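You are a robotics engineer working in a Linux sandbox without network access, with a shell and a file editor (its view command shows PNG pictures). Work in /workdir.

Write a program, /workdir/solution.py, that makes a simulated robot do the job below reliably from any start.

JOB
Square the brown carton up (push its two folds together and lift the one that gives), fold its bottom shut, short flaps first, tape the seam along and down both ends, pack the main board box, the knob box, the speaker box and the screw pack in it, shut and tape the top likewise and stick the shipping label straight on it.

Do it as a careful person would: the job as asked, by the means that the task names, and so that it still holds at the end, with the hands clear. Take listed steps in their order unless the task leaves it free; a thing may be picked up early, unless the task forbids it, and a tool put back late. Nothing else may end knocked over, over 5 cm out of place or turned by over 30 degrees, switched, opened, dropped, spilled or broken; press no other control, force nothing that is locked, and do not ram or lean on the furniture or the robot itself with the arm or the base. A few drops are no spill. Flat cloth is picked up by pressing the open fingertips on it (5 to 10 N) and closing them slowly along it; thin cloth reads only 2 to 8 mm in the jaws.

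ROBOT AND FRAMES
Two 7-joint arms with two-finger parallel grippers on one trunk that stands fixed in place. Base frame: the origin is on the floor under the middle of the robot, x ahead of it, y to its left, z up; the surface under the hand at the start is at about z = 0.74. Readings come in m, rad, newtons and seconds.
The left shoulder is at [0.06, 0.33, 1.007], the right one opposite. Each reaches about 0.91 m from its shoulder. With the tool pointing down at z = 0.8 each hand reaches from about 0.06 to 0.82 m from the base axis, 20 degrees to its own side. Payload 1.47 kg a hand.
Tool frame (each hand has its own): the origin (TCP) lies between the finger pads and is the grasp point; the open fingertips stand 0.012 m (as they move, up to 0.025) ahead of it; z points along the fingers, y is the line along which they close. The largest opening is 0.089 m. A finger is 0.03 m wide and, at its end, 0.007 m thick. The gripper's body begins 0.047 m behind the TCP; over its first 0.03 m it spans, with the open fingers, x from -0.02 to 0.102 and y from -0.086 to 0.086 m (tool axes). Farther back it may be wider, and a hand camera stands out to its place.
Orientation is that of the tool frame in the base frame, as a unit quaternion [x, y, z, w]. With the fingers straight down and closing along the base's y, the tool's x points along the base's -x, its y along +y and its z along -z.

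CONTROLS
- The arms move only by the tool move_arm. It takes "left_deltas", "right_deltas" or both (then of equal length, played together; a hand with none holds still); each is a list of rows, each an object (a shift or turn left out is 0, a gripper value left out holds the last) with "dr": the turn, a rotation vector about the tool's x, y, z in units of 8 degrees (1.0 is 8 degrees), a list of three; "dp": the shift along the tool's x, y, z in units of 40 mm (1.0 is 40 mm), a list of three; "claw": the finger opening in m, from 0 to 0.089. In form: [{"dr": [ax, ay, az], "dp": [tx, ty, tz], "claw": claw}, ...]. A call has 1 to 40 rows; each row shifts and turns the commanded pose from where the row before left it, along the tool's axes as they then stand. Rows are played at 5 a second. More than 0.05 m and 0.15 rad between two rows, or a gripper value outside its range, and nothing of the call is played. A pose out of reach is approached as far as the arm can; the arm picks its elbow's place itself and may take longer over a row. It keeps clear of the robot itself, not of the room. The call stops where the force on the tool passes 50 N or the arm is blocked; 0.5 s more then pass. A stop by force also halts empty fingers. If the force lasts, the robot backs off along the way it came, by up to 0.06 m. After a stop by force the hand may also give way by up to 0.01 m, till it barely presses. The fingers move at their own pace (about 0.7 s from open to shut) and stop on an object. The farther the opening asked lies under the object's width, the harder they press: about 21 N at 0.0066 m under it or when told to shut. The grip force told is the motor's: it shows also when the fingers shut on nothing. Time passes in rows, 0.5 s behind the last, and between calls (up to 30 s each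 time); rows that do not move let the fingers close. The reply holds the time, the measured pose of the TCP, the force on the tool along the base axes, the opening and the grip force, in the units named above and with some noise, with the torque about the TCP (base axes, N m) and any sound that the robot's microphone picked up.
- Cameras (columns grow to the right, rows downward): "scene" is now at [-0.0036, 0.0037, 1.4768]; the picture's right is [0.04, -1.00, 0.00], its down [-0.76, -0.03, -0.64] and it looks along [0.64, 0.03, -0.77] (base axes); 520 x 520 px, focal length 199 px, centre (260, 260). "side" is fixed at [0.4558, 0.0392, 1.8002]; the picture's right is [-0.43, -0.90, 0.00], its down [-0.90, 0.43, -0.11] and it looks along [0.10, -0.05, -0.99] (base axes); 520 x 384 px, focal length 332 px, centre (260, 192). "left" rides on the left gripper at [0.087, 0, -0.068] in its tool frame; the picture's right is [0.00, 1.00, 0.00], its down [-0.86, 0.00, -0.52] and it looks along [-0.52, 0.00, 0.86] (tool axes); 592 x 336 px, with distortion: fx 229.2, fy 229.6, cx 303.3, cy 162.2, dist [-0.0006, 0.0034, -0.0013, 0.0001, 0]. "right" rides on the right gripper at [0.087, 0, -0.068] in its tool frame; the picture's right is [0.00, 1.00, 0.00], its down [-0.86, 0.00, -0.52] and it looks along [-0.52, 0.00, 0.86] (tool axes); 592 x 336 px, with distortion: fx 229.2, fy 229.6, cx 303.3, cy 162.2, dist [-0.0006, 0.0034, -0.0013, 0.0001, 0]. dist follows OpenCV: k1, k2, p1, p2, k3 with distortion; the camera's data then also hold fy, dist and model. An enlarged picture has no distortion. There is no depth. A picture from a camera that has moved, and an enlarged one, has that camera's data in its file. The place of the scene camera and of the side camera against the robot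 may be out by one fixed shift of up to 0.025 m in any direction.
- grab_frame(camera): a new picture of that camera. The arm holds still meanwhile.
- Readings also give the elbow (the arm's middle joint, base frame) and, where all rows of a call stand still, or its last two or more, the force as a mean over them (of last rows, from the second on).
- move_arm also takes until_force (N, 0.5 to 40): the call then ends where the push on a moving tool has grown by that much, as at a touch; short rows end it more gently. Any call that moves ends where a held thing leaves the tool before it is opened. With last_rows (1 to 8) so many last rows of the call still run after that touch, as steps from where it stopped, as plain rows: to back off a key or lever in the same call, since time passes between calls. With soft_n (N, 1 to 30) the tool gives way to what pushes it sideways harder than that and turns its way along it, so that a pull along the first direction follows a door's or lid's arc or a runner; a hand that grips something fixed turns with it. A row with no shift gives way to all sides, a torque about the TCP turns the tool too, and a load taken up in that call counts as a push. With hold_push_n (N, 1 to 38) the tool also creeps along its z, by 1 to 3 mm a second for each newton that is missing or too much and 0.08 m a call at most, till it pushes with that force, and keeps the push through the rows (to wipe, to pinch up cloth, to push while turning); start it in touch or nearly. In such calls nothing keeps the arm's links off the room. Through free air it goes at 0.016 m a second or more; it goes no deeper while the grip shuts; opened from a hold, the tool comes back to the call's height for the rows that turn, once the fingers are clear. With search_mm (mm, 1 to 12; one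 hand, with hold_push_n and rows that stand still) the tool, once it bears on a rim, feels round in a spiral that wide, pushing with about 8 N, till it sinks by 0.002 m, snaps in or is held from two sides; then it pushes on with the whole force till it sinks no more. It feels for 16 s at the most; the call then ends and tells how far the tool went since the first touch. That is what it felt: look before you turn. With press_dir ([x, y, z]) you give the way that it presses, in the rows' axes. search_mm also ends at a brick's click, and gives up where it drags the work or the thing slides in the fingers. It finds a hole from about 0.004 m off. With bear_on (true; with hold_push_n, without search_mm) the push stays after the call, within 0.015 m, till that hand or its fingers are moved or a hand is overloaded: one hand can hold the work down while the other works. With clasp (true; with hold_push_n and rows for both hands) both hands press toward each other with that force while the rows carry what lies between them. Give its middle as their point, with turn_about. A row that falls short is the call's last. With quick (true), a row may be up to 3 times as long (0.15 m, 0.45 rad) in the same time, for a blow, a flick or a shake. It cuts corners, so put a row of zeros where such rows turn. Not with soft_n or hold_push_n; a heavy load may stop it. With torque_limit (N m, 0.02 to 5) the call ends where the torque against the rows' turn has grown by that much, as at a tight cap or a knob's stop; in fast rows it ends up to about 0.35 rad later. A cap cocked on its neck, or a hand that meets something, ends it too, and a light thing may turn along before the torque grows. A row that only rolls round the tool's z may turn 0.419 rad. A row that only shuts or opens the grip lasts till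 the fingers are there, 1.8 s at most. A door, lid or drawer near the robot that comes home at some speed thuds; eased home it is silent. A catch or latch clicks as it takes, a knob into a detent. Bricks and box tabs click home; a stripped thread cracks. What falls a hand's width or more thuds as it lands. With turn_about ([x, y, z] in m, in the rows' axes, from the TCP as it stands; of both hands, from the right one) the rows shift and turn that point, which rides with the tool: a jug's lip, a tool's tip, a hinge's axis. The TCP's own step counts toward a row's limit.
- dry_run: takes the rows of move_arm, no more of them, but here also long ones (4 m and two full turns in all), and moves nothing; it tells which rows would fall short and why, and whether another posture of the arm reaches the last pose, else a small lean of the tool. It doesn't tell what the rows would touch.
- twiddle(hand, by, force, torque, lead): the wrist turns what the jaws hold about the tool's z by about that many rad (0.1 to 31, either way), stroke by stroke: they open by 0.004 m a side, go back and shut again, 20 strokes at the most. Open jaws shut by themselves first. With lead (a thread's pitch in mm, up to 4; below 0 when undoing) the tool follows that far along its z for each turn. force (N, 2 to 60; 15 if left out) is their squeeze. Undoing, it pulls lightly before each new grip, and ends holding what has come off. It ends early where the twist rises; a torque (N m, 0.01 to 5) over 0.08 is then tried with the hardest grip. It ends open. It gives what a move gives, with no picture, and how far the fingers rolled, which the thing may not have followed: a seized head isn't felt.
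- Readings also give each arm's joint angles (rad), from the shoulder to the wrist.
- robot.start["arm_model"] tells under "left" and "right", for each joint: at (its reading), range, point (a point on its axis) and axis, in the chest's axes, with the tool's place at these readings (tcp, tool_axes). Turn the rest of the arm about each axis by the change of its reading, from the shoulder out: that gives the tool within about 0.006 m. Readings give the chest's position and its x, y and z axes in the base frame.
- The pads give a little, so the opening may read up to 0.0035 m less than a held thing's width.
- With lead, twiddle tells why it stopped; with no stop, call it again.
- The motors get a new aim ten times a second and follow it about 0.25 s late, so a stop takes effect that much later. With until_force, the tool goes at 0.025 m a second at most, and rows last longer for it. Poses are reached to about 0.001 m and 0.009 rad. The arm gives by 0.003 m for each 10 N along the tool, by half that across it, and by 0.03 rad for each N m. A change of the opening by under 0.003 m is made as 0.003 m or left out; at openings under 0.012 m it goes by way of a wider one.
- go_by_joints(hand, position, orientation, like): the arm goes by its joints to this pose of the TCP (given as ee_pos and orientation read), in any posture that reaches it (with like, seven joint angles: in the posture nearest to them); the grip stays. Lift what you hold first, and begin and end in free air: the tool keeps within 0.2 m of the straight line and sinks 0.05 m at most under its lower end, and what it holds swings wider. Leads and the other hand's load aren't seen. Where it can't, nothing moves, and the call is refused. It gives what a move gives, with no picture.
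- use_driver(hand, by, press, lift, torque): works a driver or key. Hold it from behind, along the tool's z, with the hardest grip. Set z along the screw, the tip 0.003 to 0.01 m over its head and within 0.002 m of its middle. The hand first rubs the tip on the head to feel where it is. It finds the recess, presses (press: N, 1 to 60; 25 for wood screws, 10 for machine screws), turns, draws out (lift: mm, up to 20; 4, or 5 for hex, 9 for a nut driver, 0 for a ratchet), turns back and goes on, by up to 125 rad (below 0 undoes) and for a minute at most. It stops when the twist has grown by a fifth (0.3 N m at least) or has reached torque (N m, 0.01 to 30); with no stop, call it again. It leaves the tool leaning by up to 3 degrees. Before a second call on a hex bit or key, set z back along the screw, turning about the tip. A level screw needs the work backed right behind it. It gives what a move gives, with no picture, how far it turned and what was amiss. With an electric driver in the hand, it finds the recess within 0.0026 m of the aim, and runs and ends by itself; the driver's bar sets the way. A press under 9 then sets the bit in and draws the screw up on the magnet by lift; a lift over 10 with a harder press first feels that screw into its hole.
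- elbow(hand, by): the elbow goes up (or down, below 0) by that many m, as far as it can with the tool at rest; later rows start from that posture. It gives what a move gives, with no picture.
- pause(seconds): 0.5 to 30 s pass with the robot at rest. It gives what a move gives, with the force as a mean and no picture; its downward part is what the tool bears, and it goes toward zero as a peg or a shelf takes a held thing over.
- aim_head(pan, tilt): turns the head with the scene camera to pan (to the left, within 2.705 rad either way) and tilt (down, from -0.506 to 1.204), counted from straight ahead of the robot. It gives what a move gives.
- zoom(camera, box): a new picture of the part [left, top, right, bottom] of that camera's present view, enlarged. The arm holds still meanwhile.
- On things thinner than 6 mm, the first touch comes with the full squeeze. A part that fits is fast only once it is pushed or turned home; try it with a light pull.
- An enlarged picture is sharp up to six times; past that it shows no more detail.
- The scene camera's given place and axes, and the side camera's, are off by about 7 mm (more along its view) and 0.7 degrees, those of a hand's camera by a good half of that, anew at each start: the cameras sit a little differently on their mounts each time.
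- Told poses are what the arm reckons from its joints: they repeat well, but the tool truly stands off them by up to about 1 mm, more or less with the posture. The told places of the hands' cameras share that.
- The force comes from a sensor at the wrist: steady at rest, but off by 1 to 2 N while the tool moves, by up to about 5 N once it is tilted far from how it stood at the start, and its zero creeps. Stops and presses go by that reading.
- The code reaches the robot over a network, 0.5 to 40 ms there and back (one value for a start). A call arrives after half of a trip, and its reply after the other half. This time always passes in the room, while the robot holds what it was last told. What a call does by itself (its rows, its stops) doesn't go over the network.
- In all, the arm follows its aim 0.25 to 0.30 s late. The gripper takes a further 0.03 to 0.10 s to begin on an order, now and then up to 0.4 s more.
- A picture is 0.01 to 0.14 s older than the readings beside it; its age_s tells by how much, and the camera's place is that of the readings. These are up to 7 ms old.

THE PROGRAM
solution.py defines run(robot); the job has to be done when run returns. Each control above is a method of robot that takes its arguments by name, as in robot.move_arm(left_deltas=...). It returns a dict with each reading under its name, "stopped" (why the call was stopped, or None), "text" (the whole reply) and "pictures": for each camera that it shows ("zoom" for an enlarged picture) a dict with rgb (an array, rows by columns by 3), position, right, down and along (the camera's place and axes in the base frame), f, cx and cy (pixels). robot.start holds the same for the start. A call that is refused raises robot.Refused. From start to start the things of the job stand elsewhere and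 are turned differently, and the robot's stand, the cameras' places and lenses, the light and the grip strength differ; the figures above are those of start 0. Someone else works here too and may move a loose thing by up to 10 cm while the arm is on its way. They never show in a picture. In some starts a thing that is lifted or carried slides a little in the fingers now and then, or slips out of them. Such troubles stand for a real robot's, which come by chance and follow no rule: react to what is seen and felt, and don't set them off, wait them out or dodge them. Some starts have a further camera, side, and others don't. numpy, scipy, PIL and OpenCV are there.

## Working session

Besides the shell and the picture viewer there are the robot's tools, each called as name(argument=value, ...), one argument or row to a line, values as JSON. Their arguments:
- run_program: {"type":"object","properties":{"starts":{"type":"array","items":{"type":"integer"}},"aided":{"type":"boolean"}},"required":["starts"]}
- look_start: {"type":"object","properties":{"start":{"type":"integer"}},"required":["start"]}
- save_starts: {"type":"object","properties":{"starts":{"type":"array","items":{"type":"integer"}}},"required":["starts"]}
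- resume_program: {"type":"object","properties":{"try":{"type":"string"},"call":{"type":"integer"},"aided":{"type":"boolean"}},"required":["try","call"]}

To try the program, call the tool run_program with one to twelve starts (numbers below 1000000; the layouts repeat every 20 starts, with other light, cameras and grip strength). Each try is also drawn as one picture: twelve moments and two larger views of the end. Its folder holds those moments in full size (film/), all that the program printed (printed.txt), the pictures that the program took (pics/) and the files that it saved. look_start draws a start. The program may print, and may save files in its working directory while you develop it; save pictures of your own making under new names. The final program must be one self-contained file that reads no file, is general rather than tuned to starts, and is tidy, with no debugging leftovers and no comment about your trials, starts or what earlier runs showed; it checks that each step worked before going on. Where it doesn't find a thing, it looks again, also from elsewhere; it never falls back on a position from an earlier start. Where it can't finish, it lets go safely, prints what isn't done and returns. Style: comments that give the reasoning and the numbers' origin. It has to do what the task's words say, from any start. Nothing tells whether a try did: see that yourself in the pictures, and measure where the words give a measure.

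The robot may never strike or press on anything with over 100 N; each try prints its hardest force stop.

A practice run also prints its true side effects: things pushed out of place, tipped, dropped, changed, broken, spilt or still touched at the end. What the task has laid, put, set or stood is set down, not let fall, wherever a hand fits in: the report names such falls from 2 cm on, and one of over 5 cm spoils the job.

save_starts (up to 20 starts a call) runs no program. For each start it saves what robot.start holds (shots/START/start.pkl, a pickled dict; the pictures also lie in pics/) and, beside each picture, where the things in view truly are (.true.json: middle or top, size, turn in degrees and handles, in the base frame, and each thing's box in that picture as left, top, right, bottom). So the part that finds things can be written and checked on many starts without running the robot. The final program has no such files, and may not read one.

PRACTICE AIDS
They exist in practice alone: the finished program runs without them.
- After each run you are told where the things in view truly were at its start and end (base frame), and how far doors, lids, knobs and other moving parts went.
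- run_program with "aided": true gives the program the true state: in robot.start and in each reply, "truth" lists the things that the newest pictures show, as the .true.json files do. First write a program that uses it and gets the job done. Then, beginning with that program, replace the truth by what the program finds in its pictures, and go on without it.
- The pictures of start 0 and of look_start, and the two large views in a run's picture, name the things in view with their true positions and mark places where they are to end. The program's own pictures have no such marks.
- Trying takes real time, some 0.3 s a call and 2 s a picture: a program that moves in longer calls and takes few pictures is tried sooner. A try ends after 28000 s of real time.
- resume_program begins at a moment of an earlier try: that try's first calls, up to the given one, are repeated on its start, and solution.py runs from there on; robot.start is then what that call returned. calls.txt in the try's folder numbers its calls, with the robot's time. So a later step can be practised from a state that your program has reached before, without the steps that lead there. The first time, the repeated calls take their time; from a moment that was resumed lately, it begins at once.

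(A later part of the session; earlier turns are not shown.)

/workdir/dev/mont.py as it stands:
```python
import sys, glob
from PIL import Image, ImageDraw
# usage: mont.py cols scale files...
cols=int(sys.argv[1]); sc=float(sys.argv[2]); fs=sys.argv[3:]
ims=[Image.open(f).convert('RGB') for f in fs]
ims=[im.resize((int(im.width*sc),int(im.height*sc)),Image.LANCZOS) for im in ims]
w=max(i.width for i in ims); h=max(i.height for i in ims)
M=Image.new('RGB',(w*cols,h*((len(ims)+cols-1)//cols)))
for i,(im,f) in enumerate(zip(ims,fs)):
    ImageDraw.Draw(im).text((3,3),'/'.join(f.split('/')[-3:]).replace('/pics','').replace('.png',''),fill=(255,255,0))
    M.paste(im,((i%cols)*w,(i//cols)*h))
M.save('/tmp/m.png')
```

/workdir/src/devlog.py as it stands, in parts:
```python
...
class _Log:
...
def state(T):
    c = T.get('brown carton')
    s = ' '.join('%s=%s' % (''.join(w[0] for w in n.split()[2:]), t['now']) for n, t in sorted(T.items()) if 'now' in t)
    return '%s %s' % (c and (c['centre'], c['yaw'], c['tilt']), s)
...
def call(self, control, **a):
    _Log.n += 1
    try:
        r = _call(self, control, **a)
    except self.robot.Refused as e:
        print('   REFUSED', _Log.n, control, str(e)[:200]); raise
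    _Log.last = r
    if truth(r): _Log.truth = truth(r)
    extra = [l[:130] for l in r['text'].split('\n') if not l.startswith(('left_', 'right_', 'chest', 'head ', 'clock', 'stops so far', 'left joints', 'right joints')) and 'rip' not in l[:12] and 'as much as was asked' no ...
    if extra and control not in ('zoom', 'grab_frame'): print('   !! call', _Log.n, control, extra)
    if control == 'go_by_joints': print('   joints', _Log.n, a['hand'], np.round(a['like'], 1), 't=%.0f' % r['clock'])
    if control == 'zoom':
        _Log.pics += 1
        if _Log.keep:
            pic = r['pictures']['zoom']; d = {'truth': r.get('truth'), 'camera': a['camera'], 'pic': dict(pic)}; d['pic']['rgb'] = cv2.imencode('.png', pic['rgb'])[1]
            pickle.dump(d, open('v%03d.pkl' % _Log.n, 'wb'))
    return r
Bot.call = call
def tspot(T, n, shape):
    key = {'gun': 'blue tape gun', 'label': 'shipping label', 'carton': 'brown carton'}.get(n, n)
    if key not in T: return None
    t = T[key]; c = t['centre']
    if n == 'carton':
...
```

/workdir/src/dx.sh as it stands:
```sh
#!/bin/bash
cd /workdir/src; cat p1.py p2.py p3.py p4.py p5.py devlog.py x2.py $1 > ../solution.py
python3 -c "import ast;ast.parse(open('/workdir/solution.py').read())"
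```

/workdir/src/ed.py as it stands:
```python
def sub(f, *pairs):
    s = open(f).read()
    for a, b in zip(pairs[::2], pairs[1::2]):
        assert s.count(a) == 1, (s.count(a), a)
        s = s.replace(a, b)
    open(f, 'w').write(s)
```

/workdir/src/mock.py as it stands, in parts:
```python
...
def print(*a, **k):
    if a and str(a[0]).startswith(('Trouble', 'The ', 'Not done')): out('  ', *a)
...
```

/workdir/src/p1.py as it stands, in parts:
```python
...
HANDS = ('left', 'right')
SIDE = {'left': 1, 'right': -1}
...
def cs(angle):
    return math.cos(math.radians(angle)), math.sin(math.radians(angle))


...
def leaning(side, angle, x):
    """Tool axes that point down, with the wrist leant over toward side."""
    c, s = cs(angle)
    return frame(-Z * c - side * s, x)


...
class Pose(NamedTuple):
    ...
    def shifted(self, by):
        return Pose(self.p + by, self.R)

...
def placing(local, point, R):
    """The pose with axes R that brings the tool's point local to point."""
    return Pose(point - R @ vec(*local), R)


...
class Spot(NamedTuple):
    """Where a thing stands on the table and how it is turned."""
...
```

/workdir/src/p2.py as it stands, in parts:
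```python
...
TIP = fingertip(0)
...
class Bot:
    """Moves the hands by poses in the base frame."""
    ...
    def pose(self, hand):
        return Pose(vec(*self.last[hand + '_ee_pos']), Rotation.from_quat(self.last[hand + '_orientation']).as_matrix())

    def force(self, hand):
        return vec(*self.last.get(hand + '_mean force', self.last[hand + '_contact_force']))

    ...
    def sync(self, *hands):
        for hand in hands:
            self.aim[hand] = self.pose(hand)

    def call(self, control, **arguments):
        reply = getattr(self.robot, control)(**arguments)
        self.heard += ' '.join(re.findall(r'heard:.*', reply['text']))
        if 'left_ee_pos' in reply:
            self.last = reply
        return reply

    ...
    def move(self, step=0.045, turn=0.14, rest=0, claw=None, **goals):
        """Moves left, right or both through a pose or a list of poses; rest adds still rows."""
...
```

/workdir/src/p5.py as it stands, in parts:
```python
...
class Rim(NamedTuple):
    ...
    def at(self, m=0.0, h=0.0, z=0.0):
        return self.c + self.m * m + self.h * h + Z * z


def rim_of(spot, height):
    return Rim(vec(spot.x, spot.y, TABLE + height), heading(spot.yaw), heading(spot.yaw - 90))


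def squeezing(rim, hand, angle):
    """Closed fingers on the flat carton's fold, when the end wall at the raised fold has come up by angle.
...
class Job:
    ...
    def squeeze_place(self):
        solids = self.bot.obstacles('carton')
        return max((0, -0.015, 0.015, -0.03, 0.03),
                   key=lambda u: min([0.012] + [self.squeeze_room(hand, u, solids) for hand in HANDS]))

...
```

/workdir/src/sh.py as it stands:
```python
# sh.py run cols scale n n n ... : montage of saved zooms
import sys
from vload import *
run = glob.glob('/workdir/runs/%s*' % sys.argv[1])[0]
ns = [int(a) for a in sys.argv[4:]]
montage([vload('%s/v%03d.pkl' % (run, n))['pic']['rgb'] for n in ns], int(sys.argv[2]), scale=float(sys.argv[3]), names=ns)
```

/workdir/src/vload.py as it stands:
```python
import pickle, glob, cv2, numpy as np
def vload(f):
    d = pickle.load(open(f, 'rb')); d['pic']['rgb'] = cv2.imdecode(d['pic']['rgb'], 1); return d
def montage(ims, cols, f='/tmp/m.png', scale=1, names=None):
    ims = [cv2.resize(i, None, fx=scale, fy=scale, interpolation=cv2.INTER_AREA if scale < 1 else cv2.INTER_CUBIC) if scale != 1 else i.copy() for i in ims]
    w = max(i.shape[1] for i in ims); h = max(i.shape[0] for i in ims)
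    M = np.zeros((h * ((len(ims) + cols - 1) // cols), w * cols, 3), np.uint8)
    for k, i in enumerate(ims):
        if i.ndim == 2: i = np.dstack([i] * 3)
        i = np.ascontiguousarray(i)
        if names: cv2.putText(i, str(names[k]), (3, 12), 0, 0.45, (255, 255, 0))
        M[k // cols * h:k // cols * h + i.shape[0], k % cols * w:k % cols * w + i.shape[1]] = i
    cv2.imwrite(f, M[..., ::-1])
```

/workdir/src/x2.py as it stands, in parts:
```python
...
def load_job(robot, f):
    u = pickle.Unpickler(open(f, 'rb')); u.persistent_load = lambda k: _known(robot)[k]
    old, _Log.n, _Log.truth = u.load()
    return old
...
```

```bash
cd /workdir/src; cat > t1.py <<'E'

KEEP = True
def run(robot):
    _Log.keep = True
    job = load_job(robot, '/workdir/runs/040_start1/job02.pkl'); bot, scene = job.bot, job.scene
    bot.last = robot.start
    spot, u = scene.spots['carton'], job.squeeze_place()
    spot = Spot(0.567, -0.121, 90.257)
    rim = rim_of(spot, 0)
    print('u', u)
    def way(hand, *angles):
        return [squeezing(rim, hand, angle).shifted(rim.h * u) for angle in angles]
    bot.aim = {h: way(h, 0)[0] for h in HANDS}
    print({h: bot.pose(h).p - bot.aim[h].p for h in HANDS})
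    try:
        for a in (4, 7, 10, 15, 20, 25, 30, 35, 40, 45, 50, 55, 60, 70, 80):
            bot.move(**{h: way(h, a) for h in HANDS}, step=0.003 if a <= 30 else 0.006, rest=2)
            r = bot.call('zoom', camera='right', box=[150, 100, 500, 336]); bot.call('zoom', camera='left', box=[150, 100, 500, 336])
            print(a, _Log.n, *[(h, bot.force(h).round(1), (1000 * (bot.pose(h).p - bot.aim[h].p)).round(1)) for h in HANDS], state(_Log.truth)[:120])
    except Stuck as e:
        print(e); print(bot.last['text'])
E
./dx.sh t1.py
```

```text
(no output)
```

resume_program(
  try="040_start1",
  call=77,
  aided=true,
)

```text
start 1: the program ran to its end; ended at 153 s after 31 calls; force stops 1, the hardest at 50 N; side effects: sk carton right is still touched; sk carton left is still touched; sk carton back is still touched; picture: runs/041_start1/film.png
truly, at the start (base frame, m): brown carton middle [0.566, -0.121, 0.742], turned -90.0 degrees; main board box middle [0.506, 0.11, 0.753], turned 9.0 degrees; brown carton inside top [0.524, -0.121, 0.833], turned -90.0 degrees; knob box middle [0.499, 0.247, 0.754], turned 131.0 degrees; speaker box middle [0.591, 0.06, 0.755], turned -120.0 degrees; screw pack middle [0.595, 0.273, 0.756], turned -153.0 degrees; shipping label middle [0.725, 0.14, 0.815], turned -62.0 degrees; brown carton left bottom flap middle [0.476, -0.096, 0.749], turned to 0.0 degrees (shut 90.0, open 0.0); brown carton front bottom flap middle [0.472, -0.121, 0.742], turned to 0.0 degrees (shut 90.0, open 0.0); brown carton back bottom flap middle [0.473, -0.301, 0.752], turned to 0.0 degrees (shut 90.0, open 0.0); brown carton left wall middle [0.566, -0.096, 0.749], turned to 2.0 degrees (shut 90.0, open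 0.0); brown carton back wall middle [0.567, -0.301, 0.752], turned to 178.0 degrees (shut 90.0, open 0.0); brown carton left top flap middle [0.656, -0.095, 0.749], turned to 0.0 degrees (shut 90.0, open 0.0); brown carton front top flap middle [0.66, -0.121, 0.742], turned to 0.0 degrees (shut 90.0, open 0.0); label feeder middle [0.748, 0.152, 0.777], turned -62.0 degrees; brown carton back top flap middle [0.661, -0.3, 0.752], turned to 0.0 degrees (shut 90.0, open 0.0)
truly, at the end (base frame, m): brown carton middle [0.567, -0.135, 0.743], turned -90.0 degrees; main board box middle [0.506, 0.11, 0.753], turned 9.0 degrees; brown carton inside top [0.525, -0.136, 0.834], turned -90.0 degrees; knob box middle [0.499, 0.247, 0.754], turned 131.0 degrees; speaker box middle [0.58, 0.179, 0.755], turned -90.0 degrees; screw pack middle [0.595, 0.273, 0.756], turned -153.0 degrees; shipping label middle [0.725, 0.14, 0.815], turned -62.0 degrees; brown carton left wall middle [0.566, -0.08, 0.812], turned to 47.3 degrees (shut 90.0, open 0.0); brown carton right wall middle [0.568, -0.313, 0.808], turned to 47.3 degrees (shut 90.0, open 0.0); brown carton left top flap middle [0.656, -0.08, 0.812], turned to 0.0 degrees (shut 90.0, open 0.0); brown carton left bottom flap middle [0.476, -0.081, 0.812], turned to -0.0 degrees (shut 90.0, open 0.0); brown carton back wall middle [0.568, -0.258, 0.878], turned to 132.7 degrees (shut 90.0, open 0.0); brown carton right top flap middle [0.658, -0.312, 0.808], turned to -0.0 degrees (shut 90.0, open 0.0); brown carton right bottom flap middle [0.478, -0.314, 0.808], turned to -0.0 degrees (shut 90.0, open 0.0); brown carton front top flap middle [0.661, -0.135, 0.743], turned to 0.1 degrees (shut 90.0, open 0.0); brown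 carton front bottom flap middle [0.473, -0.136, 0.744], turned to 1.3 degrees (shut 90.0, open 0.0)
truly, parts that move: brown carton left bottom flap turns from 90 (shut) to 0 (open) degrees: 0 at the start, 0 to 0 on the way, -0 at the end; brown carton front bottom flap turns from 90 (shut) to 0 (open) degrees: 0 at the start, 0 to 1.3 on the way, 1.3 at the end; brown carton back bottom flap turns from 90 (shut) to 0 (open) degrees: 0 at the start, 0 to 0 on the way, -0 at the end; brown carton left wall turns from 90 (shut) to 0 (open) degrees: 2 at the start, 2 to 47.3 on the way, 47.3 at the end; brown carton back wall turns from 90 (shut) to 0 (open) degrees: 178 at the start, 132.7 to 178 on the way, 132.7 at the end; brown carton left top flap turns from 90 (shut) to 0 (open) degrees: 0 at the start, 0 to 0 on the way, 0 at the end; brown carton front top flap turns from 90 (shut) to 0 (open) degrees: 0 at the start, 0 to 0.1 on the way, 0.1 at the end; brown carton back top flap turns from 90 (shut) to 0 (open) degrees: 0 at the start, 0 to 0 on the way, 0 at the end
```

```bash
cd /workdir/src; cut -c1-330 ../runs/041_start1/log.txt | head -50; ls ../runs/041_start1/*.pkl | tail -12
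```

```text
u 0
{'left': array([ 0.0013,  0.0021, -0.0006]), 'right': array([ 0.0003, -0.0022,  0.    ])}
4 64 ('left', array([ 0.1,  4.7, -0.1]), array([ 0.5,  3. , -1. ])) ('right', array([ 0.5, -4.4, -1.1]), array([-0.4, -2.7, -0.1])) ([0.565, -0.116, 0.745], -90.0, 1) bbf=0.0 btf=0.0 bw=178.0 fbf=-0.0 ftf=-0.0 lbf=0.0 ltf=0.0 lw=2.0
7 67 ('left', array([-0.2,  5.6,  0.1]), array([ 1.7,  3.9, -1. ])) ('right', array([ 0.5, -5.5, -1. ]), array([ 0.1, -3.6,  0.6])) ([0.566, -0.115, 0.748], -90.0, 2) bbf=0.0 btf=0.0 bw=178.0 fbf=-0.0 ftf=-0.0 lbf=0.0 ltf=0.0 lw=2.0
10 70 ('left', array([-0.4,  7.1,  0.9]), array([ 1.6,  4.3, -1.2])) ('right', array([ 0.5, -6.7, -0.8]), array([-0.2, -4.8, -0.3])) ([0.566, -0.115, 0.75], -90.0, 3) bbf=0.0 btf=0.0 bw=178.0 fbf=-0.0 ftf=-0.0 lbf=0.0 ltf=0.0 lw=2.0
15 73 ('left', array([-1.2,  8.7,  1.4]), array([ 2.1,  6.1, -1.3])) ('right', array([ 0.6, -9.5, -0.3]), array([ 0.6, -7.3,  0.3])) ([0.567, -0.114, 0.754], -90.0, 5) bbf=0.0 btf=0.0 bw=178.0 fbf=-0.0 ftf=-0.0 lbf=0.0 ltf=0.0 lw=2.0
20 76 ('left', array([-0.5, 11.2,  1.9]), array([ 2.3,  8.3, -1.4])) ('right', array([  0.4, -11.8,   0.4]), array([ 0.6, -9.6,  1.7])) ([0.567, -0.114, 0.758], -90.0, 7) bbf=0.0 btf=0.0 bw=178.0 fbf=-0.0 ftf=-0.0 lbf=0.0 ltf=0.0 lw=2.0
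25 79 ('left', array([-2.2, 13.9,  3.1]), array([ 2.3, 10.8, -1.6])) ('right', array([  0.4, -15. ,   1.2]), array([  0.8, -12.4,   2.8])) ([0.567, -0.113, 0.762], -90.0, 9) bbf=0.0 btf=0.0 bw=178.0 fbf=-0.0 ftf=-0.0 lbf=0.0 ltf=0.0 lw=2.0
30 82 ('left', array([-4. , 18.4,  5. ]), array([ 2.5, 13.6, -1.8])) ('right', array([  0.5, -16.7,   2.1]), array([  0.3, -13.6,   2.9])) ([0.567, -0.112, 0.766], -90.0, 11) bbf=0.0 btf=0.0 bw=178.0 fbf=-0.0 ftf=-0.0 lbf=0.0 ltf=0.0 lw=2.0
35 85 ('left', array([-4.4, 21.5,  5.6]), array([ 3.7, 16. , -1.8])) ('right', array([  0.5, -18.1,   2.9]), array([  0.3, -15.5,   4. ])) ([0.568, -0.112, 0.769], -90.0, 13) bbf=0.0 btf=0.0 bw=178.0 fbf=-0.0 ftf=-0.0 lbf=0.0 ltf=0.0 lw=2.0
40 88 ('left', array([-3. , 24.7,  5.6]), array([ 5.1, 18.9, -1.8])) ('right', array([  0.7, -20.8,   4.2]), array([  1.2, -17.7,   5.1])) ([0.569, -0.112, 0.773], -90.0, 14) bbf=0.0 btf=0.0 bw=178.0 fbf=-0.0 ftf=-0.0 lbf=0.0 ltf=0.0 lw=2.0
45 91 ('left', array([-4.3, 29.3,  5.4]), array([ 5.6, 22.3, -1.9])) ('right', array([  0.7, -23.6,   5.5]), array([  0.9, -20.3,   6.2])) ([0.57, -0.112, 0.776], -90.0, 16) bbf=0.0 btf=0.0 bw=178.0 fbf=-0.0 ftf=-0.0 lbf=0.0 ltf=0.0 lw=2.0
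   !! call 92 move_arm ['stopped in row 4 (right hand): the force on the tool passed its limit at 50 N (the readings are from after the stop); the commande']
a move ended early: stopped in row 4 (right hand): the force on the tool passed its limit at 50 N (the readings are from after the stop); the commanded pose is now the measured one
clock: 153.1
left_ee_pos: [0.5681, -0.0047, 0.7643]
left_orientation: [0.98, 0.004, 0.0, 0.197]
left_contact_force: [-0.6, 1.0, 1.6]
left_mean force: [-0.62, 20.62, 1.54]
left_torque: [-0.01, 0.07, -0.05]
left_gripper_width: 0.0
left_gripper_force: 21.2
left_joint angles: [0.103, 0.698, 0.445, 1.847, 0.166, 0.482, 0.297]
left_elbow: [0.281, 0.284, 1.2011]
right_ee_pos: [0.5701, -0.3937, 0.8851]
right_orientation: [0.956, 0.0, 0.006, -0.295]
right_contact_force: [0.7, -2.1, -0.2]
right_mean force: [0.08, -17.22, 8.43]
right_torque: [0.02, 0.07, 0.04]
right_gripper_width: 0.0
right_gripper_force: 0.1
right_joint angles: [-0.244, 0.379, -0.124, 1.841, 0.648, 1.229, -0.684]
right_elbow: [0.2111, -0.3742, 1.26]
left joints allow a turn about the tool's z of: [4.014, -3.142]
right joints allow a turn about the tool's z of: [3.84, -2.443]
chest position: [0.0001, -0.0, 1.007]
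chest axes: [[1.0, 0.0, 0.0], [0.0, 1.0, 0.0], [0.0, 0.0, 1.0]]
head pan, tilt: [-0.002, 0.951]
stops so far: 1, the hardest at 50 N
stopped in row 4 (right hand): the force on the tool passed its limit at 50 N (the readings are from after the stop); the commanded pose is now the measured one
../runs/041_start1/v075.pkl
../runs/041_start1/v076.pkl
../runs/041_start1/v078.pkl
../runs/041_start1/v079.pkl
../runs/041_start1/v081.pkl
../runs/041_start1/v082.pkl
../runs/041_start1/v084.pkl
../runs/041_start1/v085.pkl
../runs/041_start1/v087.pkl
../runs/041_start1/v088.pkl
../runs/041_start1/v090.pkl
../runs/041_start1/v091.pkl
```

```bash
cd /workdir/src
cat > t1.py <<'E'

KEEP = True
def run(robot):
    _Log.keep = False
    job = load_job(robot, '/workdir/runs/040_start1/job02.pkl'); bot, scene = job.bot, job.scene
    bot.last = robot.start
    spot = Spot(0.567, -0.121, 90.257)
    rim = rim_of(spot, 0)
    bot.sync(*HANDS)
    def edge(hand, angle, press):
        c, s = cs(angle)
        m, z = (0.116 - press, 0.0045) if hand == 'left' else (-0.116 - 0.18 * c + press, 0.004 + 0.18 * s)
        return placing((0, SIDE[hand] * 0.007, TIP), rim.at(m, z=z), leaning(SIDE[hand] * rim.m, 15, rim.h))
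    try:
        bot.move(**{h: edge(h, 2, -0.006) for h in HANDS}, step=0.005, rest=2)
        for a, p in ((2, 0), (2, .003), (2, .006), (2, .009), (3, .009), (5, .009), (8, .009), (12, .008), (16, .007), (20, .006), (25, .005), (30, .005), (35, .005)):
            bot.move(**{h: edge(h, a, p) for h in HANDS}, step=0.003, rest=3)
            print(a, p, _Log.n, *[(h, bot.force(h).round(1), (1000 * (bot.pose(h).p - bot.aim[h].p)).round(1)) for h in HANDS], end=' ')
            bot.call('zoom', camera='scene', box=[200, 200, 300, 300]); print(state(_Log.truth)[:120])
        bot.move(right=bot.aim['right'].shifted(-0.02 * rim.m), step=0.003, rest=5)
        bot.call('zoom', camera='scene', box=[200, 200, 300, 300]); print(state(_Log.truth)[:120])
    except Stuck as e:
        print(e); print(bot.last['text'])
E
./dx.sh t1.py
```

```text
(no output)
```

resume_program(
  try="040_start1",
  call=76,
  aided=true,
)

```text
start 1: the program ran to its end; ended at 162 s after 29 calls; force stops 0; side effects: none; picture: runs/042_start1/film.png
truly, at the start (base frame, m): brown carton middle [0.566, -0.121, 0.742], turned -90.0 degrees; main board box middle [0.506, 0.11, 0.753], turned 9.0 degrees; brown carton inside top [0.524, -0.121, 0.833], turned -90.0 degrees; knob box middle [0.499, 0.247, 0.754], turned 131.0 degrees; speaker box middle [0.591, 0.06, 0.755], turned -120.0 degrees; screw pack middle [0.595, 0.273, 0.756], turned -153.0 degrees; shipping label middle [0.725, 0.14, 0.815], turned -62.0 degrees; brown carton left bottom flap middle [0.476, -0.096, 0.749], turned to 0.0 degrees (shut 90.0, open 0.0); brown carton front bottom flap middle [0.472, -0.121, 0.742], turned to 0.0 degrees (shut 90.0, open 0.0); brown carton back bottom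 flap middle [0.473, -0.301, 0.752], turned to 0.0 degrees (shut 90.0, open 0.0); brown carton left wall middle [0.566, -0.096, 0.749], turned to 2.0 degrees (shut 90.0, open 0.0); brown carton back wall middle [0.567, -0.301, 0.752], turned to 178.0 degrees (shut 90.0, open 0.0); brown carton left top flap middle [0.656, -0.095, 0.749], turned to 0.0 degrees (shut 90.0, open 0.0); brown carton front top flap middle [0.66, -0.121, 0.742], turned to 0.0 degrees (shut 90.0, open 0.0); label feeder middle [0.748, 0.152, 0.777], turned -62.0 degrees; brown carton back top flap middle [0.661, -0.3, 0.752], turned to 0.0 degrees (shut 90.0, open 0.0)
truly, at the end (base frame, m): brown carton middle [0.566, -0.125, 0.742], turned -90.0 degrees; main board box middle [0.506, 0.11, 0.753], turned 9.0 degrees; brown carton inside top [0.524, -0.125, 0.833], turned -90.0 degrees; knob box middle [0.499, 0.247, 0.754], turned 131.0 degrees; speaker box middle [0.58, 0.179, 0.755], turned -90.0 degrees; screw pack middle [0.595, 0.273, 0.756], turned -153.0 degrees; shipping label middle [0.725, 0.14, 0.815], turned -62.0 degrees; brown carton left wall middle [0.566, -0.099, 0.749], turned to 2.2 degrees (shut 90.0, open 0.0); brown carton left top flap middle [0.656, -0.099, 0.749], turned to 0.0 degrees (shut 90.0, open 0.0); brown carton left bottom flap middle [0.476, -0.1, 0.749], turned to 0.0 degrees (shut 90.0, open 0.0); brown carton back wall middle [0.567, -0.304, 0.752], turned to 177.8 degrees (shut 90.0, open 0.0); brown carton front top flap middle [0.66, -0.124, 0.742], turned to 0.0 degrees (shut 90.0, open 0.0); brown carton front bottom flap middle [0.472, -0.125, 0.742], turned to 0.0 degrees (shut 90.0, open 0.0); brown carton right top flap middle [0.657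, -0.329, 0.745], turned to 0.0 degrees (shut 90.0, open 0.0); brown carton back top flap middle [0.66, -0.304, 0.752], turned to 0.0 degrees (shut 90.0, open 0.0); brown carton back bottom flap middle [0.473, -0.305, 0.752], turned to 0.0 degrees (shut 90.0, open 0.0)
truly, parts that move: brown carton left bottom flap turns from 90 (shut) to 0 (open) degrees: 0 at the start, 0 to 0 on the way, 0 at the end; brown carton front bottom flap turns from 90 (shut) to 0 (open) degrees: 0 at the start, 0 to 0 on the way, 0 at the end; brown carton back bottom flap turns from 90 (shut) to 0 (open) degrees: 0 at the start, 0 to 0 on the way, 0 at the end; brown carton left wall turns from 90 (shut) to 0 (open) degrees: 2 at the start, 2 to 35.4 on the way, 2.2 at the end; brown carton back wall turns from 90 (shut) to 0 (open) degrees: 178 at the start, 144.6 to 178 on the way, 177.8 at the end; brown carton left top flap turns from 90 (shut) to 0 (open) degrees: 0 at the start, 0 to 0 on the way, 0 at the end; brown carton front top flap turns from 90 (shut) to 0 (open) degrees: 0 at the start, 0 to 0 on the way, 0 at the end; brown carton back top flap turns from 90 (shut) to 0 (open) degrees: 0 at the start, 0 to 0 on the way, 0 at the end
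```

```bash
cd /workdir/src; cut -c1-330 ../runs/042_start1/log.txt | sed 's/array//g' | head -50
```

```text
2 0 63 ('left', ([ 0. , -0. ,  0.1]), ([-0.2,  0.3, -0.1])) ('right', ([ 0.4,  0.2, -0.4]), ([ 0.4, -0.2, -0.3])) ([0.566, -0.121, 0.742], -90.0, 0) bbf=0.0 btf=0.0 bw=178.0 fbf=0.0 ftf=0.0 lbf=0.0 ltf=0.0 lw=2.0
2 0.003 65 ('left', ([-0.3,  1.8,  0.4]), ([-0.1,  1. , -0.3])) ('right', ([ 0.4, -1.7, -0.8]), ([ 0.3, -1.1, -0.5])) ([0.566, -0.121, 0.742], -90.0, 0) bbf=0.0 btf=0.0 bw=178.0 fbf=0.0 ftf=0.0 lbf=0.0 ltf=0.0 lw=2.0
2 0.006 67 ('left', ([-0.5,  5.8,  1.2]), ([ 0.6,  3.4, -0.7])) ('right', ([ 0.5, -5.8, -1. ]), ([ 0.2, -4. , -0.2])) ([0.567, -0.121, 0.742], -90.0, 0) bbf=0.0 btf=0.0 bw=178.0 fbf=0.0 ftf=0.0 lbf=0.0 ltf=0.0 lw=2.0
2 0.009 69 ('left', ([-0.9,  8.9,  2. ]), ([ 0.8,  5.9, -0.9])) ('right', ([ 0.6, -8.6, -1. ]), ([-0. , -6.8, -0.1])) ([0.567, -0.121, 0.742], -90.0, 0) bbf=0.0 btf=0.0 bw=178.0 fbf=0.0 ftf=0.0 lbf=0.0 ltf=0.0 lw=2.0
3 0.009 71 ('left', ([-0.7,  9. ,  1.9]), ([ 0.9,  6. , -1. ])) ('right', ([ 0.5, -8.7, -1. ]), ([-0.2, -7.1, -0.2])) ([0.567, -0.121, 0.743], -90.0, 0) bbf=0.0 btf=0.0 bw=178.0 fbf=0.0 ftf=0.0 lbf=0.0 ltf=0.0 lw=2.0
5 0.009 73 ('left', ([-0.6,  9.1,  1.9]), ([ 1. ,  6.1, -1. ])) ('right', ([ 0.3, -9.6, -0.9]), ([ 0.2, -6.7, -0. ])) ([0.567, -0.121, 0.744], -90.0, 1) bbf=0.0 btf=0.0 bw=178.0 fbf=0.0 ftf=0.0 lbf=0.0 ltf=0.0 lw=2.0
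8 0.009 75 ('left', ([-0.5,  9.3,  1.8]), ([ 1. ,  6.3, -1. ])) ('right', ([ 0.4, -9.7, -0.5]), ([ 0.3, -7. ,  1.1])) ([0.567, -0.121, 0.747], -90.0, 3) bbf=0.0 btf=0.0 bw=178.0 fbf=0.0 ftf=0.0 lbf=0.0 ltf=0.0 lw=2.0
12 0.008 77 ('left', ([-0.4,  8.6,  0.7]), ([ 1.3,  6. , -0.8])) ('right', ([ 0.4, -9.4, -0.1]), ([ 0.4, -6.6,  0.7])) ([0.567, -0.12, 0.751], -90.0, 4) bbf=0.0 btf=0.0 bw=177.9 fbf=0.0 ftf=0.0 lbf=0.0 ltf=0.0 lw=2.1
16 0.007 79 ('left', ([-0.3,  8.2,  0.6]), ([ 1.4,  5.4, -0.9])) ('right', ([ 0.3, -9. ,  0.1]), ([ 0.4, -6.8,  0.6])) ([0.567, -0.119, 0.754], -90.0, 6) bbf=0.0 btf=0.0 bw=177.9 fbf=0.0 ftf=0.0 lbf=0.0 ltf=0.0 lw=2.1
20 0.006 81 ('left', ([-0.3,  8.1,  0.5]), ([ 1.1,  5.7, -1.1])) ('right', ([ 0.6, -9.3,  0.4]), ([-0. , -6.7,  1. ])) ([0.567, -0.118, 0.758], -90.0, 8) bbf=0.0 btf=0.0 bw=177.9 fbf=0.0 ftf=-0.0 lbf=0.0 ltf=0.0 lw=2.1
25 0.005 83 ('left', ([-0.4,  8.6,  0.6]), ([ 1.3,  6.2, -1.3])) ('right', ([  0.4, -10.1,   1. ]), ([ 0.9, -7.5,  1.5])) ([0.567, -0.116, 0.762], -90.0, 10) bbf=0.0 btf=0.0 bw=177.9 fbf=0.0 ftf=-0.0 lbf=0.0 ltf=0.0 lw=2.1
30 0.005 85 ('left', ([ 0.2,  5. , -0.9]), ([ 0.6,  3.5, -1.7])) ('right', ([ 0.4, -4.5, -0. ]), ([ 0.7, -2.7,  0.6])) ([0.567, -0.121, 0.742], -90.0, 0) bbf=0.0 btf=0.0 bw=149.7 fbf=0.0 ftf=0.0 lbf=0.0 ltf=0.0 lw=30.3
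35 0.005 87 ('left', ([-0. ,  5. , -0.8]), ([ 0.4,  3.4, -1.8])) ('right', ([ 0.1, -4.6,  0.8]), ([ 0.7, -2.6,  0.6])) ([0.566, -0.121, 0.742], -90.0, 0) bbf=0.0 btf=0.0 bw=144.6 fbf=0.0 ftf=0.0 lbf=0.0 ltf=0.0 lw=35.4
([0.566, -0.125, 0.742], -90.0, 0) bbf=0.0 btf=0.0 bw=177.8 fbf=0.0 ftf=0.0 lbf=0.0 ltf=0.0 lw=2.2
```

```bash
cd /workdir/src; cat > t1.py <<'E'

def squeezing(rim, hand, angle):
    c, s = cs(angle)
    bite = np.interp(angle, (12, 30, 50), (0.012, 0.005, 0.003))
    if hand == 'left':
        m, z, lean = 0.119 - bite - 0.003 * (angle < 40), 0.0045 + 0.00008 * angle, 15 + 0.31 * angle
    else:
        radius = 0.18 - bite - np.interp(angle, (108, 120), (0, 0.017))
        m, z, lean = -0.115 - radius * c, 0.004 + radius * s, min(15 + 0.4 * angle, 50)
    return placing((0, SIDE[hand] * 0.007, TIP), rim.at(m - 0.073 * (1 - c), z=z), leaning(SIDE[hand] * rim.m, lean, rim.h))

def run(robot):
    _Log.keep = False
    job = load_job(robot, '/workdir/runs/040_start1/job02.pkl'); bot, scene = job.bot, job.scene
    bot.last = robot.start
    spot = Spot(0.567, -0.121, 90.257)
    rim = rim_of(spot, 0)
    bot.sync(*HANDS)
    try:
        bot.move(**{h: squeezing(rim, h, 2).shifted(SIDE[h] * 0.018 * rim.m) for h in HANDS}, step=0.005, rest=2)
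        for a in (2, 5, 8, 12, 16, 20, 30, 40, 50, 60, 70, 80, 90, 100, 108, 114, 120):
            bot.move(**{h: squeezing(rim, h, a) for h in HANDS}, step=0.003 if a < 30 else 0.006, rest=3)
            print(a, _Log.n, *[(h, bot.force(h).round(1), (1000 * (bot.pose(h).p - bot.aim[h].p)).round(1)) for h in HANDS], end=' ')
            bot.call('zoom', camera='scene', box=[200, 200, 300, 300]); print(state(_Log.truth)[:120])
    except Stuck as e:
        print(e); print(bot.last['text'])
E
./dx.sh t1.py
```

```text
(no output)
```

resume_program(
  try="040_start1",
  call=76,
  aided=true,
)

```text
start 1: the program ran to its end; ended at 166 s after 35 calls; force stops 0; side effects: sk carton right is still touched; sk carton left is still touched; picture: runs/043_start1/film.png
truly, at the start (base frame, m): brown carton middle [0.566, -0.121, 0.742], turned -90.0 degrees; main board box middle [0.506, 0.11, 0.753], turned 9.0 degrees; brown carton inside top [0.524, -0.121, 0.833], turned -90.0 degrees; knob box middle [0.499, 0.247, 0.754], turned 131.0 degrees; speaker box middle [0.591, 0.06, 0.755], turned -120.0 degrees; screw pack middle [0.595, 0.273, 0.756], turned -153.0 degrees; shipping label middle [0.725, 0.14, 0.815], turned -62.0 degrees; brown carton left bottom flap middle [0.476, -0.096, 0.749], turned to 0.0 degrees (shut 90.0, open 0.0); brown carton front bottom flap middle [0.472, -0.121, 0.742], turned to 0.0 degrees (shut 90.0, open 0.0); brown carton back bottom flap middle [0.473, -0.301, 0.752], turned to 0.0 degrees (shut 90.0, open 0.0); brown carton left wall middle [0.566, -0.096, 0.749], turned to 2.0 degrees (shut 90.0, open 0.0); brown carton back wall middle [0.567, -0.301, 0.752], turned to 178.0 degrees (shut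 90.0, open 0.0); brown carton left top flap middle [0.656, -0.095, 0.749], turned to 0.0 degrees (shut 90.0, open 0.0); brown carton front top flap middle [0.66, -0.121, 0.742], turned to 0.0 degrees (shut 90.0, open 0.0); label feeder middle [0.748, 0.152, 0.777], turned -62.0 degrees; brown carton back top flap middle [0.661, -0.3, 0.752], turned to 0.0 degrees (shut 90.0, open 0.0)
truly, at the end (base frame, m): brown carton middle [0.566, -0.265, 0.752], turned -90.0 degrees; main board box middle [0.506, 0.11, 0.753], turned 9.0 degrees; brown carton inside top [0.524, -0.273, 0.843], turned -90.0 degrees; knob box middle [0.499, 0.247, 0.754], turned 131.0 degrees; speaker box middle [0.58, 0.179, 0.755], turned -90.0 degrees; screw pack middle [0.595, 0.273, 0.756], turned -153.0 degrees; shipping label middle [0.725, 0.14, 0.815], turned -62.0 degrees; brown carton left wall middle [0.565, -0.091, 0.831], turned to 135.0 degrees (shut 90.0, open 0.0); brown carton right wall middle [0.566, -0.323, 0.814], turned to 135.0 degrees (shut 90.0, open 0.0); brown carton left top flap middle [0.655, -0.09, 0.831], turned to 0.0 degrees (shut 90.0, open 0.0); brown carton left bottom flap middle [0.475, -0.091, 0.831], turned to 0.0 degrees (shut 90.0, open 0.0); brown carton right top flap middle [0.656, -0.322, 0.813], turned to -0.0 degrees (shut 90.0, open 0.0); brown carton right bottom flap middle [0.476, -0.323, 0.813], turned to -0.0 degrees (shut 90.0, open 0.0); brown carton back wall middle [0.566, -0.149, 0.893], turned to 45.0 degrees (shut 90.0, open 0.0); brown carton back top flap middle [0.659, -0.148, 0.893], turned to 0.0 degrees (shut 90.0, open 0.0); brown carton back bottom flap middle [0.472, -0.149, 0.893], turned to 0.0 degrees (shut 90.0, open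 0.0)
truly, parts that move: brown carton left bottom flap turns from 90 (shut) to 0 (open) degrees: 0 at the start, 0 to 0 on the way, 0 at the end; brown carton front bottom flap turns from 90 (shut) to 0 (open) degrees: 0 at the start, 0 to 0.1 on the way, 0.1 at the end; brown carton back bottom flap turns from 90 (shut) to 0 (open) degrees: 0 at the start, 0 to 0 on the way, 0 at the end; brown carton left wall turns from 90 (shut) to 0 (open) degrees: 2 at the start, 2 to 135 on the way, 135 at the end; brown carton back wall turns from 90 (shut) to 0 (open) degrees: 178 at the start, 45 to 178 on the way, 45 at the end; brown carton left top flap turns from 90 (shut) to 0 (open) degrees: 0 at the start, 0 to 0 on the way, 0 at the end; brown carton front top flap turns from 90 (shut) to 0 (open) degrees: 0 at the start, 0 to 0.1 on the way, 0.1 at the end; brown carton back top flap turns from 90 (shut) to 0 (open) degrees: 0 at the start, 0 to 0 on the way, 0 at the end
```

```bash
cd /workdir/src; cut -c1-330 ../runs/043_start1/log.txt | sed 's/array//g; s/[bfl][bt]f=[-0-9.]*//g' | head -50
```

```text
2 63 ('left', ([-1. , 11.8,  2.2]), ([ 2.4,  8.9, -0.8])) ('right', ([  0.3, -11.9,  -1. ]), ([ 0.1, -9.8,  0.5])) ([0.568, -0.121, 0.742], -90.0, 0)  bw=177.7    lw=2.3 rtf=-0.0 rw=2.3
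5 65 ('left', ([-0.1, 11.1,  1.6]), ([ 2.8,  9.2, -1. ])) ('right', ([  0.3, -11.3,  -0.8]), ([ 0.5, -9.3,  0.9])) ([0.568, -0.121, 0.742], -90.0, 0)  bw=174.8    lw=5.2 rtf=-0.0 rw=5.2
8 67 ('left', ([ 0.2, 11.8,  1.6]), ([ 2.8,  8.8, -1.2])) ('right', ([  0.5, -11.5,  -0.2]), ([-0.4, -9.5,  1. ])) ([0.568, -0.121, 0.742], -90.0, 0)  bw=172.0    lw=8.0 rtf=-0.0 rw=8.0
12 69 ('left', ([-0.3, 11.9,  1.2]), ([ 3.1,  9. , -1.5])) ('right', ([  0.5, -10.8,   0.2]), ([-0.3, -9.6,  0.9])) ([0.568, -0.122, 0.742], -90.0, 0)  bw=168.3    lw=11.7 rtf=-0.0 rw=11.7
16 71 ('left', ([ 0.5,  9.2, -0.6]), ([ 2.2,  8.4, -1.7])) ('right', ([ 0.4, -9.4,  0. ]), ([-0.1, -7.3,  1.2])) ([0.567, -0.123, 0.742], -90.0, 0)   bw=164.4    lw=15.6 rtf=-0.0 rw=15.6
20 73 ('left', ([ 0.2,  8.6, -0.8]), ([ 2.2,  6.7, -2. ])) ('right', ([ 0.3, -8.2,  0.3]), ([-0.1, -6.7,  0.2])) ([0.567, -0.125, 0.742], -90.0, 0)   bw=160.7    lw=19.3 rtf=-0.0 rw=19.3
30 75 ('left', ([ 0.1,  4.6, -1.2]), ([ 0.7,  3.8, -1.8])) ('right', ([ 0.5, -4.4, -0.1]), ([-0.2, -3.3,  0.1])) ([0.566, -0.13, 0.743], -90.0, 1)  bw=150.2     lw=29.8 rtf=-0.0 rw=29.8
40 77 ('left', ([ 0. ,  3. , -1.2]), ([ 0.4,  1.8, -1.1])) ('right', ([ 0.5, -2.8, -0.4]), ([-0.1, -1.9, -0.1])) ([0.566, -0.135, 0.744], -90.0, 1)  bw=140.7     lw=39.3 rtf=-0.0 rw=39.3
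50 79 ('left', ([ 0. ,  2.8, -1.2]), ([ 0.3,  1.4, -0.9])) ('right', ([ 0.8, -2.4, -0.4]), ([-0.2, -0.6, -0.5])) ([0.566, -0.144, 0.744], -90.0, 1)  bw=130.0     lw=50.0 rtf=-0.0 rw=50.0
60 81 ('left', ([-0.1,  3.1, -1. ]), ([ 0.2,  1.6, -0.5])) ('right', ([ 0.3, -2.6,  1.3]), ([-0.3, -1.1,  1.1])) ([0.566, -0.155, 0.745], -90.0, 1)  bw=119.5     lw=60.5 rtf=-0.0 rw=60.5
70 83 ('left', ([ 0. ,  4.4, -1. ]), ([ 0.4,  2.2, -0.4])) ('right', ([ 0.6, -3.1,  3. ]), ([ 0.7, -0.9,  2.2])) ([0.566, -0.167, 0.745], -90.0, 2)  bw=109.2     lw=70.8 rtf=-0.0 rw=70.8
80 85 ('left', ([0.1, 1. , 1.1]), ([0.1, 0.3, 0.2])) ('right', ([ 0.6, -0.9, -0.7]), ([-0.7, -0.7, -0.4])) ([0.565, -0.181, 0.743], -90.0, 1)  bw=100.1     lw=80.0 rtf=-0.0 rw=80.0
90 87 ('left', ([-0.2,  1.5,  0.4]), ([0.3, 0.4, 0.7])) ('right', ([ 0.9, -0.9, -0.6]), ([-0.2,  0. , -0.2])) ([0.566, -0.196, 0.743], -90.0, 1)   bw=89.0    lw=91.0 rtf=-0.0 rw=91.0
100 89 ('left', ([ 0.2,  2.5, -0.8]), ([-0.4,  1. ,  0.1])) ('right', ([ 0.6, -2. , -0.7]), ([-0.4, -0.7, -0.7])) ([0.565, -0.213, 0.744], -90.0, 1)   bw=77.6    lw=102.4 rtf=-0.0 rw=102.4
108 91 ('left', ([ 0.1,  2.3, -0.8]), ([-0.1,  0.5, -0.3])) ('right', ([ 0.8, -2. , -0.8]), ([-0.1, -0. , -0.5])) ([0.566, -0.241, 0.753], -90.0, 1)   bw=62.8    lw=117.2 rtf=-0.0 rw=117.2
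114 93 ('left', ([ 0.1,  2.2, -0.6]), ([-0. ,  0.3, -0.3])) ('right', ([ 0.6, -1.8, -0.7]), ([ 0.3, -0.4,  0.2])) ([0.566, -0.253, 0.748], -90.0, 3)   bw=53.4    lw=126.6 rtf=-0.0 rw=126.6
120 95 ('left', ([ 0.3,  2.1, -1.8]), ([ 0.4,  0.9, -0.5])) ('right', ([-0.1, -1.4,  3.4]), ([ 0. , -0.5,  1.2])) ([0.566, -0.265, 0.752], -90.0, 5)   bw=45.0    lw=135.0 rtf=-0.0 rw=135.0
```

```bash
cd /workdir/src
tail -22 ../runs/040_start6/log.txt | cut -c1-220; tail -8 ../runs/040_start6/calls.txt; python3 sh.py 040_start6 2 0.8 56 61; cp /tmp/m.png /tmp/m1.png; python3 sh.py 040_start9 3 0.7 488 491 494; cp /tmp/m.png /tmp/m2.png; python3 mont.py 2 1 ../runs/040_start6/film/11*.png 2>/dev/null; ls ../runs/040_start6/film ../runs/040_start6/pics | tail -22
```

```text
  calibrate [[-0.0207, 0.016, 0.0111, 0.0065, 0.0084, 0.0168], [-0.0004, -0.0019, 0.0036, -0.002, -0.0002, 0.0156], [-0.0017, -0.0032, -0.0081, 0.0039, -0.0065, 0.012]] 0.00013169832592169927
  look 27 leaflet scene [ 0.832 -0.295 -0.798] 0.95  
  look 29 label scene [ 0.69   0.04  -0.743] 0.90 err 4.9 -0.1 -0.7 
  look 29 label scene [ 0.69   0.04  -0.743] 0.90 err 4.9 -0.1 -0.7 
  look 30 gun scene [ 0.588 -0.644  9.316] 0.98 err -3.6 -1.1 -0.7 
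  look 32 main board box scene [  0.561   0.013 -25.839] 1.00 err 5.1 1.0 -0.8 
  look 32 main board box scene [  0.561   0.013 -25.839] 1.00 err 5.1 1.0 -0.8 
  look 34 knob box scene [  0.417  -0.014 -95.058] 1.00 err 3.5 2.2 -1.1 
  look 34 knob box scene [  0.417  -0.014 -95.058] 1.00 err 3.5 2.2 -1.1 
  look 36 speaker box scene [  0.661   0.17  -78.742] 0.88 err 7.7 0.9 0.3 
  look 36 speaker box scene [  0.661   0.17  -78.742] 0.88 err 7.7 0.9 0.3 
  look 38 screw pack scene [ 0.587  0.172 -7.098] 1.00 err 9.2 1.8 3.9 
  look 38 screw pack scene [ 0.587  0.172 -7.098] 1.00 err 9.2 1.8 3.9 
#1 make room: call 38 t=44 cpu=17
  look 39 carton scene [ 0.568 -0.2   89.109] 1.00 err 3.2 0.2 -0.9 ([0.565, -0.2, 0.742], -90.0, 0) bbf=0.0 bw=178.0 rbf=-0.0
  look 40 main board box scene [  0.561   0.013 -25.862] 1.00 err 5.1 1.0 -0.9 
  look 45 main board box left [  0.557   0.013 -25.925] 1.00 err 1.0 0.6 -0.9 
  look 56 knob box scene [  0.417  -0.014 -95.145] 1.00 err 3.6 2.3 -1.1 
  look 61 knob box left [  0.414  -0.015 -95.198] 1.00 err 0.8 0.5 -1.2 
TROUBLE call 63 the fingers met something at the knob box run/make_room/move_aside/take/expect
GAVE UP
END call 63 t=130 cpu=53 ([0.565, -0.2, 0.742], -90.0, 0) bbf=0.0 bw=178.0 fbf=0.0 ftf=0.0 lbf=0.0 ltf=0.0 lw=2.0
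56 98.0 s zoom
57 120.2 s move_arm
58 122.6 s move_arm
59 123.9 s move_arm
60 124.9 s pause
61 124.9 s zoom
62 126.8 s move_arm
63 129.8 s move_arm
040_zoom.json
040_zoom.png
041_zoom.json
041_zoom.png
042_zoom.json
042_zoom.png
043_zoom.json
043_zoom.png
045_zoom.json
045_zoom.png
046_zoom.json
046_zoom.png
047_zoom.json
047_zoom.png
048_zoom.json
048_zoom.png
054_zoom.json
054_zoom.png
069_zoom.json
069_zoom.png
075_zoom.json
075_zoom.png
```

View /workdir/runs/040_start6/film.png

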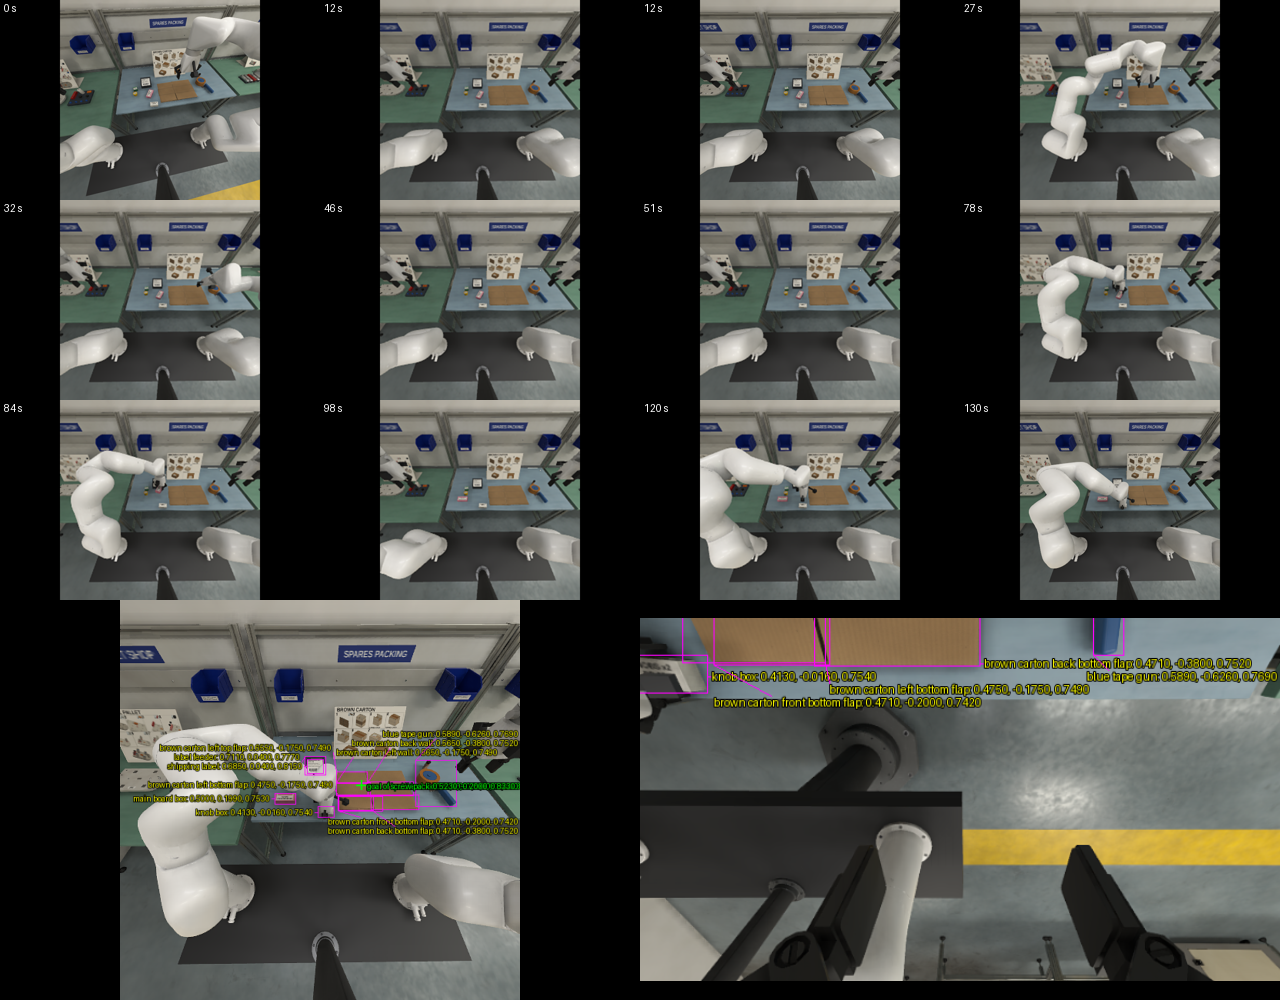

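View /tmp/m2.png

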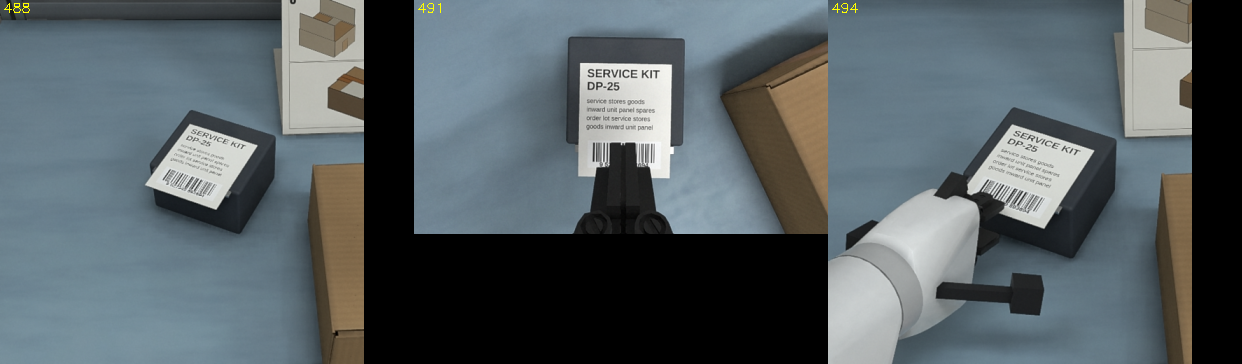

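```bash
cd /workdir/src; python3 - <<'E'
from ed import sub
sub('devlog.py', """    _Log.last = r
""", """    _Log.last = r
    if control not in ('zoom', 'grab_frame'):
        keep = ('_ee_pos', '_contact_force', '_mean force', '_torque', '_gripper_', '_joint angles')
        fr = '/'.join(f.name for f in traceback.extract_stack()[-6:-1] if f.name not in ('play', '<genexpr>', 'call'))
        with open('replies.txt', 'a') as f:
            f.write('%d t=%.1f %s %s %s\\n' % (_Log.n, r['clock'], fr, {k: v for k, v in a.items() if 'deltas' not in k and k not in ('position', 'orientation', 'like', 'press_dir')}, r['stopped'] or ''))
            for h in HANDS:
                if h + '_deltas' in a or a.get('hand') == h or control == 'pause':
                    f.write('    %s aim %s ' % (h, self.aim[h].p.round(4).tolist()) + ' '.join('%s=%s' % (k[1:6], r[h + k + ('width' if k == '_gripper_' else '')]) for k in keep if h + k + ('width' if k == '_gripper_' else '') in r) + ' g=%s\\n' % r[h + '_gripper_force'])
            for l in r['text'].split('\\n'):
                if l.startswith('heard'): f.write('    ' + l[:100] + '\\n')
""")
E
cat > t1.py <<'E'

def run(robot):
    print(robot.start['text'])
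    bot = Bot.__new__(Bot); bot.robot = robot; bot.heard = ''; bot.last = robot.start; bot.aim = {h: bot.pose(h) for h in HANDS}; _Log.keep = True
    bot.call('zoom', camera='left', box=[0, 0, 592, 336]); bot.call('zoom', camera='scene', box=[200, 200, 300, 300])
E
./dx.sh t1.py
```

```text
(no output)
```

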